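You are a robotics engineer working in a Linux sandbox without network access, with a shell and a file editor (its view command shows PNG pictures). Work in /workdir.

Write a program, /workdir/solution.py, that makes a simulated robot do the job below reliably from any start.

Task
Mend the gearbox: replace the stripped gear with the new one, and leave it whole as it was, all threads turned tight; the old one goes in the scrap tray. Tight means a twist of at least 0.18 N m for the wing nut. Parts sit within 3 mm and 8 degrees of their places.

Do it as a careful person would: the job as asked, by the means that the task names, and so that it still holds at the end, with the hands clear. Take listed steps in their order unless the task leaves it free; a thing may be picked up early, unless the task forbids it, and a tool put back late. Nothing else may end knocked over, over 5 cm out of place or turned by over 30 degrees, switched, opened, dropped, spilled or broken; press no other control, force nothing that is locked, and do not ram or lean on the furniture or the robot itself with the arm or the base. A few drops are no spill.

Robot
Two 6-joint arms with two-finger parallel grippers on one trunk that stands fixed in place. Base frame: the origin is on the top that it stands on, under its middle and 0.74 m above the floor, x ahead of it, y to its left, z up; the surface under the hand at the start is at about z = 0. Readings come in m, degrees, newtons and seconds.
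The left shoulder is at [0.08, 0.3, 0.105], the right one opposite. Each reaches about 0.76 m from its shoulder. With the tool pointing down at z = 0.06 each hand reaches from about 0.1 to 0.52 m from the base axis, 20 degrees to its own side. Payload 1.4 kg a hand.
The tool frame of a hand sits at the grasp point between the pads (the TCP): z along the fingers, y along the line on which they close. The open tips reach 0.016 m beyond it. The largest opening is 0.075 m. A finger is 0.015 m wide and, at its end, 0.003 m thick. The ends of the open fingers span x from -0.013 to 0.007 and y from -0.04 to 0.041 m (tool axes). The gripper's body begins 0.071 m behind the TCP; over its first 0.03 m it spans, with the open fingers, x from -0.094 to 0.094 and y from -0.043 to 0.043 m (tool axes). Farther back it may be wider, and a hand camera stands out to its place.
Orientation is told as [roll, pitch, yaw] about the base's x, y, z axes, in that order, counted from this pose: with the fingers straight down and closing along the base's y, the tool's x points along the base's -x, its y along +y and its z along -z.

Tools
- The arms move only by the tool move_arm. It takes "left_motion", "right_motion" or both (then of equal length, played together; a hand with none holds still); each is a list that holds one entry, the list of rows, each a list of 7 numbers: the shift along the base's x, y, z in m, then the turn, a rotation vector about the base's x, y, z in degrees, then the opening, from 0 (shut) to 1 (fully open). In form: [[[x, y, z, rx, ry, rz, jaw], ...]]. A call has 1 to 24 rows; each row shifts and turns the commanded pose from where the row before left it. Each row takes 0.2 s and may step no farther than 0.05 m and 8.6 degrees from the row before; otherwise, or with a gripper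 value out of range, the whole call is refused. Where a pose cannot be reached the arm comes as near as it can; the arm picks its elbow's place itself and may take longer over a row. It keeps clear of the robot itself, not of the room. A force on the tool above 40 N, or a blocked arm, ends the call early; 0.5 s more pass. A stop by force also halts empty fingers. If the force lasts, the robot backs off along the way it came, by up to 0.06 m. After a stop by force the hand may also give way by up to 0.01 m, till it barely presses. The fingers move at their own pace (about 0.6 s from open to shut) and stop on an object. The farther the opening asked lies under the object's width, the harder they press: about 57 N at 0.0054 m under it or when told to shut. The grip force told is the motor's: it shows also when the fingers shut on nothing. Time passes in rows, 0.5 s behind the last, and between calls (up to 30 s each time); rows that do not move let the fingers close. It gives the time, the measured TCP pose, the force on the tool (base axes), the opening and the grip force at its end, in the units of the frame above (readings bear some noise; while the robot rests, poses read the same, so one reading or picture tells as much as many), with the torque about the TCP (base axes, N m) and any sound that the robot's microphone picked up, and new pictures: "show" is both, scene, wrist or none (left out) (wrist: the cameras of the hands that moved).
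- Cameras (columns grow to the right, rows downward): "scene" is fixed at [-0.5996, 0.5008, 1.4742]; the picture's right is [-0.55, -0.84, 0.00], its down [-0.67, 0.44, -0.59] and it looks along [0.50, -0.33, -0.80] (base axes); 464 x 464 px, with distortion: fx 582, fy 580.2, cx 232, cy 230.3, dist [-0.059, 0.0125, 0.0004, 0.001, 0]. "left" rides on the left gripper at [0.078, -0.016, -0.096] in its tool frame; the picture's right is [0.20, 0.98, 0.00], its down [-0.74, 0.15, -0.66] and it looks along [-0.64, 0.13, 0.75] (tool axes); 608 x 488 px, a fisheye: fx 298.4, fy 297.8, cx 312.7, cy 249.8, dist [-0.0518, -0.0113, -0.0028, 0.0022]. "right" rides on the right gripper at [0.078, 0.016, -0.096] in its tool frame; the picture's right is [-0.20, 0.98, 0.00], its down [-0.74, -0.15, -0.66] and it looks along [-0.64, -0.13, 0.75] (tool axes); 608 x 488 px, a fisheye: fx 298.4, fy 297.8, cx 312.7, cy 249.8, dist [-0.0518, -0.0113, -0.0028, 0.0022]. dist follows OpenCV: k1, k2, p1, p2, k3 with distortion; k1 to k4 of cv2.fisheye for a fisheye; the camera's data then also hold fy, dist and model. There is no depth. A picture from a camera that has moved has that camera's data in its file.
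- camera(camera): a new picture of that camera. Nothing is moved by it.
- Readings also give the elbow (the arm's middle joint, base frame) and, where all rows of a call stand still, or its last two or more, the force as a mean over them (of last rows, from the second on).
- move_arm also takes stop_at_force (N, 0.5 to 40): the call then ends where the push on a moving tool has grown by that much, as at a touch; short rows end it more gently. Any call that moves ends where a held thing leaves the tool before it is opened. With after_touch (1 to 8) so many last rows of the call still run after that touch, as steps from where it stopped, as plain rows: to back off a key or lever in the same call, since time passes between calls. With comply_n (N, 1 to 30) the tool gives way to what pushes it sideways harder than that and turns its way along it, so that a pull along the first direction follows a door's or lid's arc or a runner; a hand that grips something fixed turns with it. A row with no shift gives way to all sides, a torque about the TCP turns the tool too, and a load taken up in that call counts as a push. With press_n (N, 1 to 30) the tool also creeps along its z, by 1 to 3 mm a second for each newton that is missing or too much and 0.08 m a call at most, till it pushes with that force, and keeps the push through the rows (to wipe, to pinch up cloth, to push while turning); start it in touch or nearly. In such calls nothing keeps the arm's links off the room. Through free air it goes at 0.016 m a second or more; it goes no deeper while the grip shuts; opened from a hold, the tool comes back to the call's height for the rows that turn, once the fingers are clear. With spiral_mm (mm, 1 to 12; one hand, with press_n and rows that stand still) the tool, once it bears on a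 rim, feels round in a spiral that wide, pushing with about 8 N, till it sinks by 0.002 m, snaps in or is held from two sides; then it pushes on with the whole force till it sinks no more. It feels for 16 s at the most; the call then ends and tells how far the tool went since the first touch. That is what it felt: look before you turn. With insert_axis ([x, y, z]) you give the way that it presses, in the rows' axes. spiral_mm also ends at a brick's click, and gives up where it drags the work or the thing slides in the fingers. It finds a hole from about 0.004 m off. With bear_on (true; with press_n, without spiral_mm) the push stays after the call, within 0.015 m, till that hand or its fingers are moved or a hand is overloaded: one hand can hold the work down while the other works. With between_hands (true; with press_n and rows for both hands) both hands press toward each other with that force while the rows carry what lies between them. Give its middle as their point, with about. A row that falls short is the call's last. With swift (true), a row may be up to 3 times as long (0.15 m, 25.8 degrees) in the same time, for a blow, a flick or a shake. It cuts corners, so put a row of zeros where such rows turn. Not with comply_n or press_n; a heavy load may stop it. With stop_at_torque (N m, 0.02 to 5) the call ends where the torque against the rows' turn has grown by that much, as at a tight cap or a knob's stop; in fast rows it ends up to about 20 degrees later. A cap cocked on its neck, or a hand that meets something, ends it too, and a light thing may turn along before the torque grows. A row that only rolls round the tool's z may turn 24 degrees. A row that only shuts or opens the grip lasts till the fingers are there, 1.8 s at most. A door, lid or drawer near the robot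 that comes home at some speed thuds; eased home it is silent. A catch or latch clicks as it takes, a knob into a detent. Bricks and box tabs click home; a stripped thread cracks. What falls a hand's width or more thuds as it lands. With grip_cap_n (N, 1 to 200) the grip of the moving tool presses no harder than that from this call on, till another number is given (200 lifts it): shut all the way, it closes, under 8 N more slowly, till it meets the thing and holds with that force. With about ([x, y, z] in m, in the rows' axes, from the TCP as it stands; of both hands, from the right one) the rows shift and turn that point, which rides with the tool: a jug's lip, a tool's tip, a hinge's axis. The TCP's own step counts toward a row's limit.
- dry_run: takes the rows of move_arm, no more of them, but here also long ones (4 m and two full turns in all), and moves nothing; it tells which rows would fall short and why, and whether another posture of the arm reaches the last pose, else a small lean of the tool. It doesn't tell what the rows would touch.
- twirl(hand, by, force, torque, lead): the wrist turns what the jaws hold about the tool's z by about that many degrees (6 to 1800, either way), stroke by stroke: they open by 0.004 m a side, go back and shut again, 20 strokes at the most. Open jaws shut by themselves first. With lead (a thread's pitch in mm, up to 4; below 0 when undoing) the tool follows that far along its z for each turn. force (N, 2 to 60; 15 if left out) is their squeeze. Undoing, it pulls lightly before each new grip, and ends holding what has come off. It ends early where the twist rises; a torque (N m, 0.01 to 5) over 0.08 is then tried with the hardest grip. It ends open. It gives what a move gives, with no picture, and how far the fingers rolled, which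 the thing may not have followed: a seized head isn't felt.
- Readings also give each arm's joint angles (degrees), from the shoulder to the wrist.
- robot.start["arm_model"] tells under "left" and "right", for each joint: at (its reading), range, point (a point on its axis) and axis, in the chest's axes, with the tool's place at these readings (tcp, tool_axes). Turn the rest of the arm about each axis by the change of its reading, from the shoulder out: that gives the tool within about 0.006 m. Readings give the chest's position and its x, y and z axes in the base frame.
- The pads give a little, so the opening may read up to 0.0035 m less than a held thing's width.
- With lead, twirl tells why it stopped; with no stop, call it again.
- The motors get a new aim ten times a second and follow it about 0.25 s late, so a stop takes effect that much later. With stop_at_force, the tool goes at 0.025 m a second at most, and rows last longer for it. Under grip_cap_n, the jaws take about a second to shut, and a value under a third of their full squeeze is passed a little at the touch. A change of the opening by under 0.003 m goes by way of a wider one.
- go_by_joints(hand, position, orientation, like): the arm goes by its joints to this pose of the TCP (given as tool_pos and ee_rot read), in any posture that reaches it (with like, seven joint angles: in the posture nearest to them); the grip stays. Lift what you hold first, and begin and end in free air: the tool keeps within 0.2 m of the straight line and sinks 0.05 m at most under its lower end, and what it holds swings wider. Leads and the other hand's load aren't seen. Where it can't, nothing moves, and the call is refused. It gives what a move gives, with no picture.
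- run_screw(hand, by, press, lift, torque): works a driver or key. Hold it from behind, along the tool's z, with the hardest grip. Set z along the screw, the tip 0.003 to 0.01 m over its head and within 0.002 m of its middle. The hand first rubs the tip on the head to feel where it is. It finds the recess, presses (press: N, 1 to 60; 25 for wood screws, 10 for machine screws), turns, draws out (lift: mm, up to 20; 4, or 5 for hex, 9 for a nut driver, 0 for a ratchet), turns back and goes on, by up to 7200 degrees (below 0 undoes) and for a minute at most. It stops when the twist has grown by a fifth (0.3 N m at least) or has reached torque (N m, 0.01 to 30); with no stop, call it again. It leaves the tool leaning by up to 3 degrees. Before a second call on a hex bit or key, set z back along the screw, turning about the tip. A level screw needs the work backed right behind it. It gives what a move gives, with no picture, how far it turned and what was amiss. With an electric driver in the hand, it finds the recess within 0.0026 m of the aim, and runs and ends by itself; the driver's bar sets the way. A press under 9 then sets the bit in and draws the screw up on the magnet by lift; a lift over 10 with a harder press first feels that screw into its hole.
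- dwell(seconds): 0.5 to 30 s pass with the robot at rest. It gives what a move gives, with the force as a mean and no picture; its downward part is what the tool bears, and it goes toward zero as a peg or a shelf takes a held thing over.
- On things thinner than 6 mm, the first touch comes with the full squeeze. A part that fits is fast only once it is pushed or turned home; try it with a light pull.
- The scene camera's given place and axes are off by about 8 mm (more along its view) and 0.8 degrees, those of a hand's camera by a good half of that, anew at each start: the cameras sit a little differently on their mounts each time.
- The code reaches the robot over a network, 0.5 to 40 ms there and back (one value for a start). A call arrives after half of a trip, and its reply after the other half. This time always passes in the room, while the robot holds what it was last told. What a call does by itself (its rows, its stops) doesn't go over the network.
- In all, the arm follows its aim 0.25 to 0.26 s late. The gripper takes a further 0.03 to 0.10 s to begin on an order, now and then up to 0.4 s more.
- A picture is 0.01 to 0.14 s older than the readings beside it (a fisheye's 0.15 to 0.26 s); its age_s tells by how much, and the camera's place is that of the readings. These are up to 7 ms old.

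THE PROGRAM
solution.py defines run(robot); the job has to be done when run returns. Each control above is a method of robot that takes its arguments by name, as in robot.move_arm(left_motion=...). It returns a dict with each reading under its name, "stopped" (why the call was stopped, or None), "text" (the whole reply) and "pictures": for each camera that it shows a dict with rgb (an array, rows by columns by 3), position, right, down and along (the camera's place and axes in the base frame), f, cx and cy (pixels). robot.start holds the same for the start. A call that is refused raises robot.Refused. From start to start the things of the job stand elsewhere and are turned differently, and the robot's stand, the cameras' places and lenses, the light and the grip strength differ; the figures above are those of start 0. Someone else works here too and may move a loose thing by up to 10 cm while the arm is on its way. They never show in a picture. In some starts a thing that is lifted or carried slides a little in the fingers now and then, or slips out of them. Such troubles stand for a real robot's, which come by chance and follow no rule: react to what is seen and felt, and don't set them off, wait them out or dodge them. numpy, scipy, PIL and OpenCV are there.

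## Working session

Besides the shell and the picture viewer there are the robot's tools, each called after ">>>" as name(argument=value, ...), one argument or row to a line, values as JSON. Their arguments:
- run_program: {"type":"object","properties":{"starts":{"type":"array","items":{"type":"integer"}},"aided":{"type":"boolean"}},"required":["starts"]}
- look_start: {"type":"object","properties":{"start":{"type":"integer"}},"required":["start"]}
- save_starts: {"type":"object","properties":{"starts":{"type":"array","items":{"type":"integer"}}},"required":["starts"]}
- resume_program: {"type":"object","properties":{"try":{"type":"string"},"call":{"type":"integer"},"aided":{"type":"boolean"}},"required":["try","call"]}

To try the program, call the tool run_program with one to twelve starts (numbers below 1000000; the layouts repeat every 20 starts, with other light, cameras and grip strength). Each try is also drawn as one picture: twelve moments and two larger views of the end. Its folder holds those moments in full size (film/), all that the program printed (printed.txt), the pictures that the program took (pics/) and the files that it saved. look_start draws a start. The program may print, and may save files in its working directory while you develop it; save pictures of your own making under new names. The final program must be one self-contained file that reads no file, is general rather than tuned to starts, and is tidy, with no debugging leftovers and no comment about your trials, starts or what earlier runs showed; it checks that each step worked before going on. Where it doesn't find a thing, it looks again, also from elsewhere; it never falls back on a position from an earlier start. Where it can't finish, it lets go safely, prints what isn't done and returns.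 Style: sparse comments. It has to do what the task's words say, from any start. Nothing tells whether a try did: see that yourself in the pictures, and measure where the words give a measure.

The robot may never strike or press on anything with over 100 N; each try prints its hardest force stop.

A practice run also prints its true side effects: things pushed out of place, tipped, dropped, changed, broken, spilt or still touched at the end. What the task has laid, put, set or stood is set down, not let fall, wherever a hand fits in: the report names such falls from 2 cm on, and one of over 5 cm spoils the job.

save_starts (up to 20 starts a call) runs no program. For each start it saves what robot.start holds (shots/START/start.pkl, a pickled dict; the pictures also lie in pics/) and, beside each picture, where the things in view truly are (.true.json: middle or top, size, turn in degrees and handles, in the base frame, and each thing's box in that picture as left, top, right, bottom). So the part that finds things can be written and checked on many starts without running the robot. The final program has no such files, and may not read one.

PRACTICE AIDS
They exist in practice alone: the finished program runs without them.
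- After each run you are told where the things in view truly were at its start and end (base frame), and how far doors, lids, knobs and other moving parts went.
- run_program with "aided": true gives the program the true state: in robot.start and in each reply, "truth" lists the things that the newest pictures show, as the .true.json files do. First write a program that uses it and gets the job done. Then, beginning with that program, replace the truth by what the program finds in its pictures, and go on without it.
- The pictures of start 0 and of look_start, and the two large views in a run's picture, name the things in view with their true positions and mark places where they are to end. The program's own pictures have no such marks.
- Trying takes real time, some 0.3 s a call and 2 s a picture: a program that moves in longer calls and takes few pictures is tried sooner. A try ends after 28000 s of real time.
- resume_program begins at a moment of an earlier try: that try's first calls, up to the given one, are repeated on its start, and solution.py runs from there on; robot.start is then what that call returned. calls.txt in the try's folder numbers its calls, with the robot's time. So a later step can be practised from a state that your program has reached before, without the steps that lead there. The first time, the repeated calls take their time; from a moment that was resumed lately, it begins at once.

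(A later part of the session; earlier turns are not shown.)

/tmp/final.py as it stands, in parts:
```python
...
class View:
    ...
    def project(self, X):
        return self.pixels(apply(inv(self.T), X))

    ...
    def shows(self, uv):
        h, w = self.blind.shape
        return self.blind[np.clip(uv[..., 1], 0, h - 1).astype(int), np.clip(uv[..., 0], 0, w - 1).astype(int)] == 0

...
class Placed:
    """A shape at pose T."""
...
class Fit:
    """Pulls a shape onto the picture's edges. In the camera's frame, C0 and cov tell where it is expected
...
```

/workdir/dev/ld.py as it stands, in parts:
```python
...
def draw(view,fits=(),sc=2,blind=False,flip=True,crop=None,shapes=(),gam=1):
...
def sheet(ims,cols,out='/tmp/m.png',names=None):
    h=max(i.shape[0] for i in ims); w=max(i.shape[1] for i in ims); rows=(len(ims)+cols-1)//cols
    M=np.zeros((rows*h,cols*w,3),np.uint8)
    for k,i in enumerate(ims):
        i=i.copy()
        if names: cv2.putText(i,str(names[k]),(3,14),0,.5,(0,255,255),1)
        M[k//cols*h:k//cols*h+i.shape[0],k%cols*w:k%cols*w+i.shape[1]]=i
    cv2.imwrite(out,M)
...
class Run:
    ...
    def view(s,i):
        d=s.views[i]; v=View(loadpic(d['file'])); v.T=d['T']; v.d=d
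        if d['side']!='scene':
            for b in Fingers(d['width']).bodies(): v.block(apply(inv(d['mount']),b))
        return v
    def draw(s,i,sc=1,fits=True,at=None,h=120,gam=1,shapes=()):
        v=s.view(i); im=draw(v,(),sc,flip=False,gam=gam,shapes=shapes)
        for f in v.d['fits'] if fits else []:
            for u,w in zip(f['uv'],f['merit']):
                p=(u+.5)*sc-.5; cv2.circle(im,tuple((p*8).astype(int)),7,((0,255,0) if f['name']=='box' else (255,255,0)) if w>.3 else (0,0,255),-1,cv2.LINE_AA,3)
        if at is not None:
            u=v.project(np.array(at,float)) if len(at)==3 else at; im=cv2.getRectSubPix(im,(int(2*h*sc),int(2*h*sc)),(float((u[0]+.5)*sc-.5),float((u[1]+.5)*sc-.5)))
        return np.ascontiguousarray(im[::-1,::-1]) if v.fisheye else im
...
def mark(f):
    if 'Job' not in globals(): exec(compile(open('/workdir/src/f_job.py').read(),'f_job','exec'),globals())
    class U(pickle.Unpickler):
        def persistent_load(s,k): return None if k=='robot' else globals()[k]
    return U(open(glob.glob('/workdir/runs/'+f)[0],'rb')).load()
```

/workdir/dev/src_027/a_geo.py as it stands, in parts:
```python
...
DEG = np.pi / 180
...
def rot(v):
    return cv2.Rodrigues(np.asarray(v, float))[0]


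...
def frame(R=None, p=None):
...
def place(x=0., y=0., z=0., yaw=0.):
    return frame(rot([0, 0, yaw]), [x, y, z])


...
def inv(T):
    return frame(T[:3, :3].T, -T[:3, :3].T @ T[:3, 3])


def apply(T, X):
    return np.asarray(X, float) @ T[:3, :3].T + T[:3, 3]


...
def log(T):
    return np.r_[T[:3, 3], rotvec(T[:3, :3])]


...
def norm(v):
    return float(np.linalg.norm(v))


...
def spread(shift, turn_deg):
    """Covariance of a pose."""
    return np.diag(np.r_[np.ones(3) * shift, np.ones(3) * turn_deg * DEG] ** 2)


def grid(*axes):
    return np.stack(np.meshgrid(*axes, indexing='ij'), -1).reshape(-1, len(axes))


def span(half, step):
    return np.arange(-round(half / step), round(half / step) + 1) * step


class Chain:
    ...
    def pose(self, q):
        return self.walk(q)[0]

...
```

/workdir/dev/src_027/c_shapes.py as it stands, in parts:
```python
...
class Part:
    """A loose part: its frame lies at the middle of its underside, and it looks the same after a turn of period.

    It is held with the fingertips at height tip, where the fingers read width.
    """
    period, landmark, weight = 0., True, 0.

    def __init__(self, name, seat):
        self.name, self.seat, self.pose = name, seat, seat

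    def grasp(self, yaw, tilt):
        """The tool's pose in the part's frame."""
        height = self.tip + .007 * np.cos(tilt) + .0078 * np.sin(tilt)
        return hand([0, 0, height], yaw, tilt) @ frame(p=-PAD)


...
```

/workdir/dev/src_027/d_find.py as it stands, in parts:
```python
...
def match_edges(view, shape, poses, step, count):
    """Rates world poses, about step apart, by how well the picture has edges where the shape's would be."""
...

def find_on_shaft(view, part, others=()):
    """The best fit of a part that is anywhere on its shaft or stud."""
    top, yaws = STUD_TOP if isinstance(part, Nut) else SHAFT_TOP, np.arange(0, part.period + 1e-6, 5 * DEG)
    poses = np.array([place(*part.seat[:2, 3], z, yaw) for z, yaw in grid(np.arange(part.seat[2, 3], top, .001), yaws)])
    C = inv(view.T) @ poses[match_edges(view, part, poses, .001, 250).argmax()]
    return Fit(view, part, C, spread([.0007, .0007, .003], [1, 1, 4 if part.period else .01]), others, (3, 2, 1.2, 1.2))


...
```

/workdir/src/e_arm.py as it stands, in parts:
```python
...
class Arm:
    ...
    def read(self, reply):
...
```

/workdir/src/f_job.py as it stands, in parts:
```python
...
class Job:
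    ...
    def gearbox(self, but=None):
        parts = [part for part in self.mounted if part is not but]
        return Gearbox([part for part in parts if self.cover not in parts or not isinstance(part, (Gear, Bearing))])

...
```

View /tmp/m.png

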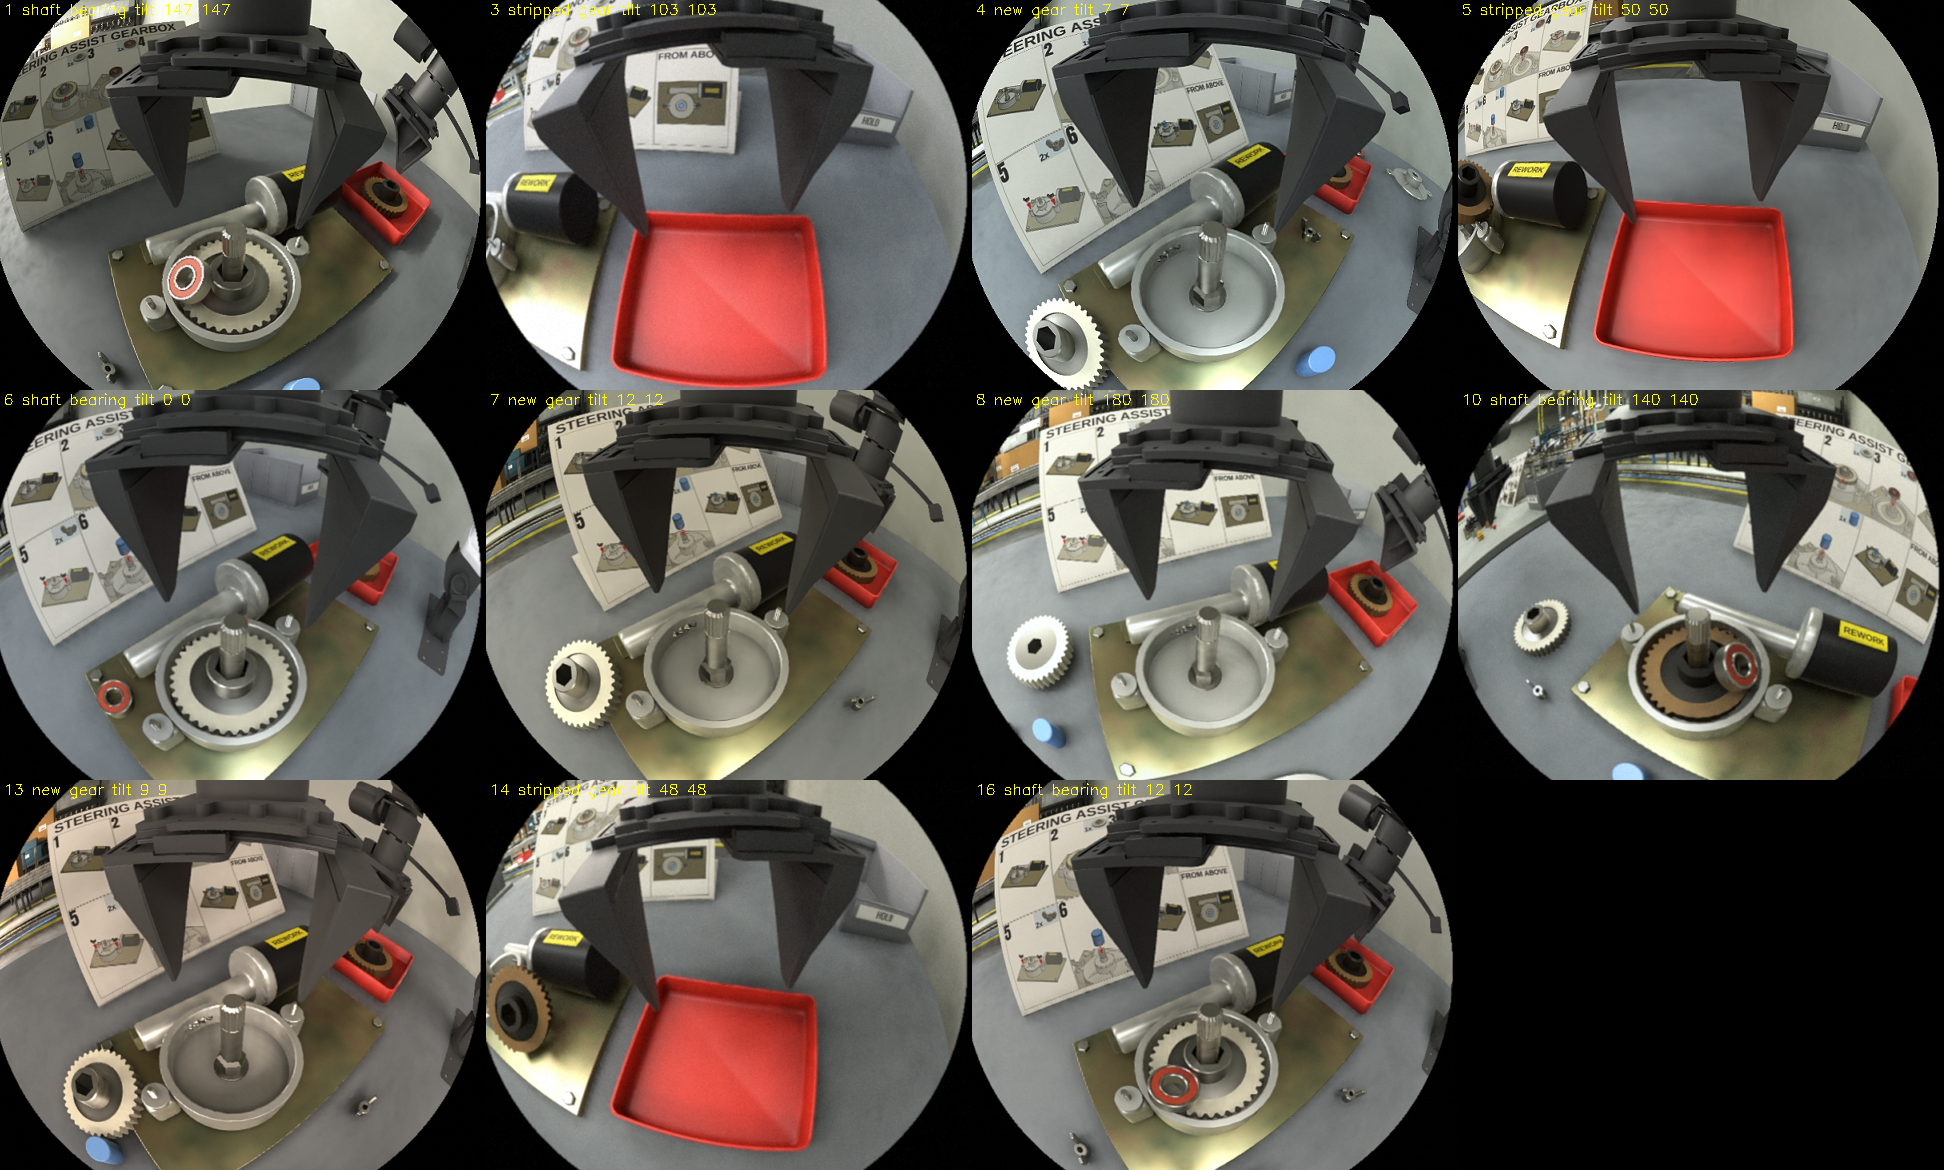

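```bash
cd /workdir; cat src/a_geo.py | sed -n 1,100p; python - <<'E'
p='src/d_find.py'; s=open(p).read()
s=s.replace('''def find_on_shaft(''','''def find_fallen(view, part, near, reach, others=(), taken=()):
    """The best fit of a part that lies at any slant within reach of a point, on the bench or on the housing."""
    step, to_middle = part.radius / 8, place(z=part.height / 2)
    P = grid(near[0] + span(reach, step), near[1] + span(reach, step), (.018, .06, .085))
    P = P[(P[:, 2] < .02) | (np.hypot(P[:, 0], P[:, 1]) < .09) & (P[:, 2] < .05 + part.radius)]
    P = P[view.shows(view.project(P))]
    for at in taken:
        P = P[np.hypot(*(P[:, :2] - at).T) > part.radius]
    found = []
    for tilt in np.arange(0, part.topples + 1, 15) * DEG if len(P) else ():
        for a in np.linspace(0, 2 * np.pi, int(20 * np.sin(tilt)) + 1, endpoint=False):
            poses = np.tile(frame(rot([tilt * np.cos(a), tilt * np.sin(a), 0])) @ inv(to_middle), (len(P), 1, 1))
            poses[:, :3, 3] += P
            scores = match_edges(view, part, poses, step, 70)
            found.append((scores.max(), poses[scores.argmax()]))
    best = [T for _, T in sorted(found, key=lambda one: -one[0])[:14]] or [place(*near)]
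    return max((refit(view, part, T, others) for T in best), key=lambda fit: fit.score * min(1, fit.count / 60))


def refit(view, part, T, others=()):
    """The best fit of a part that lies roughly at the pose T."""
    cov, C = spread([.008, .008, .012], [10, 10, 30 if part.period else .01]), inv(view.T) @ T
    fits = [Fit(view, part, C, cov, others, sigmas) for sigmas in ((3, 2, 1.2, 1.2), (7, 5, 3, 2, 1.2, 1.2))]
    return max(fits, key=lambda fit: fit.score)


def find_on_shaft(''')
open(p,'w').write(s)
p='src/c_shapes.py'; s=open(p).read()
s=s.replace("period, landmark, weight = 0., True, 0.","period, landmark, weight, topples = 0., True, 0., 60")
open(p,'w').write(s)
E
cat > dev/fallen.py <<'E'
exec(open('/workdir/dev/ld.py').read())
from multiprocessing import Pool
def one(a):
    s,k=a
    R=Run(f'030_start{s}'); J=mark(f'030_start{s}/mark_fail*')
    L=open(R.dir+'/dev.txt').read().splitlines()
    l=[x for x in L if ' LOST ' in x][-1]; n=int(l.split()[0])
    ids=[i for i,v in enumerate(R.views) if v['n']>n]
    if k>=len(ids): return
    i=ids[k]
    name=l.split('LOST ')[1].split(' [')[0]; part={p.name:p for p in (J.bearing,J.old,J.new)}[name]
    nm={'bearing':'shaft bearing'}.get(name,name)
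    t=[t for v in R.views[i:] for t in (v['truth'] or []) if t['name']==nm][0]
    g=[t for t in R.log[0][2]['truth'] if t['name']=='gearbox cover'][0]['centre']
    c=np.array(t['centre'])-[g[0],g[1],0]
    v=R.view(i); near=v.T[:2,3]+.09*v.T[:2,2]/norm(v.T[:2,2])
    if norm(near-c[:2])>.16: return
    t0=time.time()
    twins=[o.pose[:2,3] for o in J.loose if o is not part and type(o) is type(part)]
    f=find_fallen(v,part,near,.14,[Placed(J.gearbox(),inv(v.T))],twins)
    T=v.T@f.C
    txt=f'{s}/{i} {name} {f.score:.2f} {f.count} err {((apply(T,[0,0,part.height/2])-c)*1e3).round(0)} tilt {np.degrees(np.arccos(T[2,2])):.0f} / {t["tilt"]} t {time.time()-t0:.1f}'
    return txt,draw(v,[f],1.3,crop=(v.project(c),115),gam=.8)
if __name__=='__main__':
    with Pool(4) as p: out=[o for o in p.map(one,[(s,k) for s in (1,3,4,5,6,7,8,10,13,14,16) for k in range(int(sys.argv[1]))]) if o]
    for t,_ in out: print(t)
    sheet([o[1] for o in out][:36],6,names=[o[0][:22] for o in out])
E
nproc; time python dev/fallen.py 4
```

```text
"""Mend the gearbox: strip it, scrap the old gear, fit the new one and build it up again.

World frame: origin on the table under the gearbox shaft, z up, the wing nuts along y, the motor toward -y.
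Poses are 4x4 matrices; lengths are in metres and angles in radians unless a name says otherwise.
"""
import cv2
import numpy as np
from scipy.ndimage import gaussian_filter1d, uniform_filter1d
from scipy.spatial import ConvexHull
from scipy.spatial.transform import Rotation

DEG = np.pi / 180
UP = np.array([0., 0., 1.])
DOWN = np.diag([-1., 1., -1.])


# ---------------------------------------------------------------- geometry

def rot(v):
    return cv2.Rodrigues(np.asarray(v, float))[0]


def rotvec(R):
    return Rotation.from_matrix(R).as_rotvec()


def frame(R=None, p=None):
    T = np.eye(4)
    if R is not None:
        T[:3, :3] = R
    if p is not None:
        T[:3, 3] = p
    return T


def place(x=0., y=0., z=0., yaw=0.):
    return frame(rot([0, 0, yaw]), [x, y, z])


def hand(p, yaw, tilt=0.):
    """A tool's pose with the fingers tilted from straight down toward yaw."""
    return frame(rot([0, 0, yaw]) @ rot([0, -tilt, 0]) @ DOWN, p)


def inv(T):
    return frame(T[:3, :3].T, -T[:3, :3].T @ T[:3, 3])


def apply(T, X):
    return np.asarray(X, float) @ T[:3, :3].T + T[:3, 3]


def exp(x):
    return frame(rot(x[3:]), x[:3])


def log(T):
    return np.r_[T[:3, 3], rotvec(T[:3, :3])]


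def blend(A, B, t):
    R = rot(t * rotvec(B[:3, :3] @ A[:3, :3].T)) @ A[:3, :3]
    return frame(R, A[:3, 3] + t * (B[:3, 3] - A[:3, 3]))


def raised(T, dz):
    return place(z=dz) @ T


def yaw_of(T):
    return np.arctan2(T[1, 0] - T[0, 1], T[0, 0] + T[1, 1])


def heading(tool):
    return yaw_of(tool @ frame(DOWN))


def lean_of(T):
    return np.arccos(np.clip(T[2, 2], -1, 1))


def wrap(a, period=2 * np.pi):
    return (a + period / 2) % period - period / 2


def norm(v):
    return float(np.linalg.norm(v))


def skew(v):
    return np.array([[0, -v[2], v[1]], [v[2], 0, -v[0]], [-v[1], v[0], 0]])


def adjoint(T):
    """Maps a small motion given in frame T to the frame that T is given in."""
    R = T[:3, :3]
    return np.block([[R, skew(T[:3, 3]) @ R], [np.zeros((3, 3)), R]])


def spread(shift, turn_deg):
2
1/69 bearing 0.86 191 err [-0. -0. -1.] tilt 33 / 147 t 34.5
1/70 bearing 0.88 193 err [-0. -0. -1.] tilt 33 / 147 t 27.3
1/71 bearing 0.88 190 err [ 0. -0. -1.] tilt 33 / 147 t 32.9
1/72 bearing 0.87 185 err [-0. -0. -1.] tilt 33 / 147 t 29.7
4/53 new gear 0.22 373 err [ -66. -132.   65.] tilt 13 / 7 t 15.9
4/54 new gear 0.79 380 err [-1. -0.  2.] tilt 8 / 7 t 8.5
4/55 new gear 0.70 371 err [-0.  0.  1.] tilt 7 / 7 t 7.4
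4/56 new gear 0.63 343 err [-0.  1.  1.] tilt 7 / 7 t 9.2
6/108 bearing 0.85 201 err [ 0.  1. -1.] tilt 0 / 0 t 37.4
6/109 bearing 0.88 201 err [-0.  1. -1.] tilt 0 / 0 t 38.4
6/110 bearing 0.84 199 err [-0.  1. -0.] tilt 0 / 0 t 28.6
6/111 bearing 0.83 199 err [-0.  1. -0.] tilt 0 / 0 t 25.1
7/53 new gear 0.79 377 err [-0. -0.  0.] tilt 12 / 12 t 9.5
7/54 new gear 0.74 377 err [-1. -0.  1.] tilt 12 / 12 t 10.3
7/55 new gear 0.80 363 err [ 0.  0. -0.] tilt 12 / 12 t 11.8
8/54 new gear 0.28 262 err [ 7.  6. -1.] tilt 17 / 180 t 8.7
10/40 bearing 0.89 194 err [ 0.  1. -1.] tilt 40 / 140 t 32.3
10/41 bearing 0.90 75 err [  8.   9. -10.] tilt 35 / 140 t 31.9
10/42 bearing 0.87 185 err [-0.  1. -1.] tilt 40 / 140 t 35.7
10/43 bearing 0.29 202 err [ -57. -228.  -54.] tilt 20 / 140 t 24.8
13/53 new gear 0.76 375 err [ 1.  0. -0.] tilt 9 / 9 t 6.1
13/54 new gear 0.77 372 err [ 0.  0. -1.] tilt 9 / 9 t 7.2
13/55 new gear 0.75 371 err [ 1.  0. -1.] tilt 9 / 9 t 12.2
13/56 new gear 0.68 373 err [0. 1. 0.] tilt 9 / 9 t 11.1
16/62 bearing 0.92 140 err [ 1.  0. -3.] tilt 12 / 12 t 28.9
16/63 bearing 0.91 172 err [ 0.  0. -1.] tilt 12 / 12 t 29.5
16/64 bearing 0.94 151 err [ 1. -0. -2.] tilt 12 / 12 t 23.8
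16/65 bearing 0.95 144 err [ 1. -1. -2.] tilt 11 / 12 t 15.6
real	2m45.078s
user	4m51.791s
sys	0m21.967s
```

```bash
cd /workdir; sed -n 100,153p src/a_geo.py; git status 2>/dev/null | head -3; grep -n "def find_fallen" -A24 src/d_find.py | head -5
```

```text
def spread(shift, turn_deg):
    """Covariance of a pose."""
    return np.diag(np.r_[np.ones(3) * shift, np.ones(3) * turn_deg * DEG] ** 2)


def grid(*axes):
    return np.stack(np.meshgrid(*axes, indexing='ij'), -1).reshape(-1, len(axes))


def span(half, step):
    return np.arange(-round(half / step), round(half / step) + 1) * step


class Chain:
    """The kinematics of an arm as its motors read it."""
    JOINTS = [0, 1, 3, 4, 5, 6]

    def __init__(self, start, side):
        m = start['arm_model'][side]
        chest = np.array(start['chest position'])
        self.q0 = np.radians(m['at'])[self.JOINTS]
        self.limits = np.radians(m['range'])[self.JOINTS]
        self.points = np.array(m['point'])[self.JOINTS] + chest
        self.axes = np.array(m['axis'])[self.JOINTS]
        self.axes /= np.linalg.norm(self.axes, axis=1)[:, None]
        self.tool = frame(Rotation.from_matrix(np.transpose(m['tool_axes'])).as_matrix(), m['tcp'] + chest)

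    def walk(self, q):
        R, t, axes, points = np.eye(3), np.zeros(3), [], []
        for axis, point, turn in zip(self.axes, self.points, q - self.q0):
            axes.append(R @ axis)
            points.append(R @ point + t)
            R = rot(axes[-1] * turn) @ R
            t = points[-1] - R @ point
        T = frame(R, t) @ self.tool
        return T, np.vstack([np.cross(axes, T[:3, 3] - points).T, np.transpose(axes)])

    def pose(self, q):
        return self.walk(q)[0]

    def solve(self, T, q):
        for _ in range(25):
            S, J = self.walk(q)
            e = np.r_[T[:3, 3] - S[:3, 3], cv2.Rodrigues(T[:3, :3] @ S[:3, :3].T)[0].ravel()]
            if np.abs(e).max() < 2e-5:
                return q
            d = np.linalg.solve(J.T @ J + 1e-6 * np.eye(6), J.T @ e)
            q = q + d * min(1, .4 / np.abs(d).max())
        return None

    def room(self, q):
        return min((q - self.limits[:, 0]).min(), (self.limits[:, 1] - q).min())


104:def find_fallen(view, part, near, reach, others=(), taken=()):
105-    """The best fit of a part that lies at any slant within reach of a point, on the bench or on the housing."""
106-    step, to_middle = part.radius / 8, place(z=part.height / 2)
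107-    P = grid(near[0] + span(reach, step), near[1] + span(reach, step), (.018, .06, .085))
108-    P = P[(P[:, 2] < .02) | (np.hypot(P[:, 0], P[:, 1]) < .09) & (P[:, 2] < .05 + part.radius)]
```

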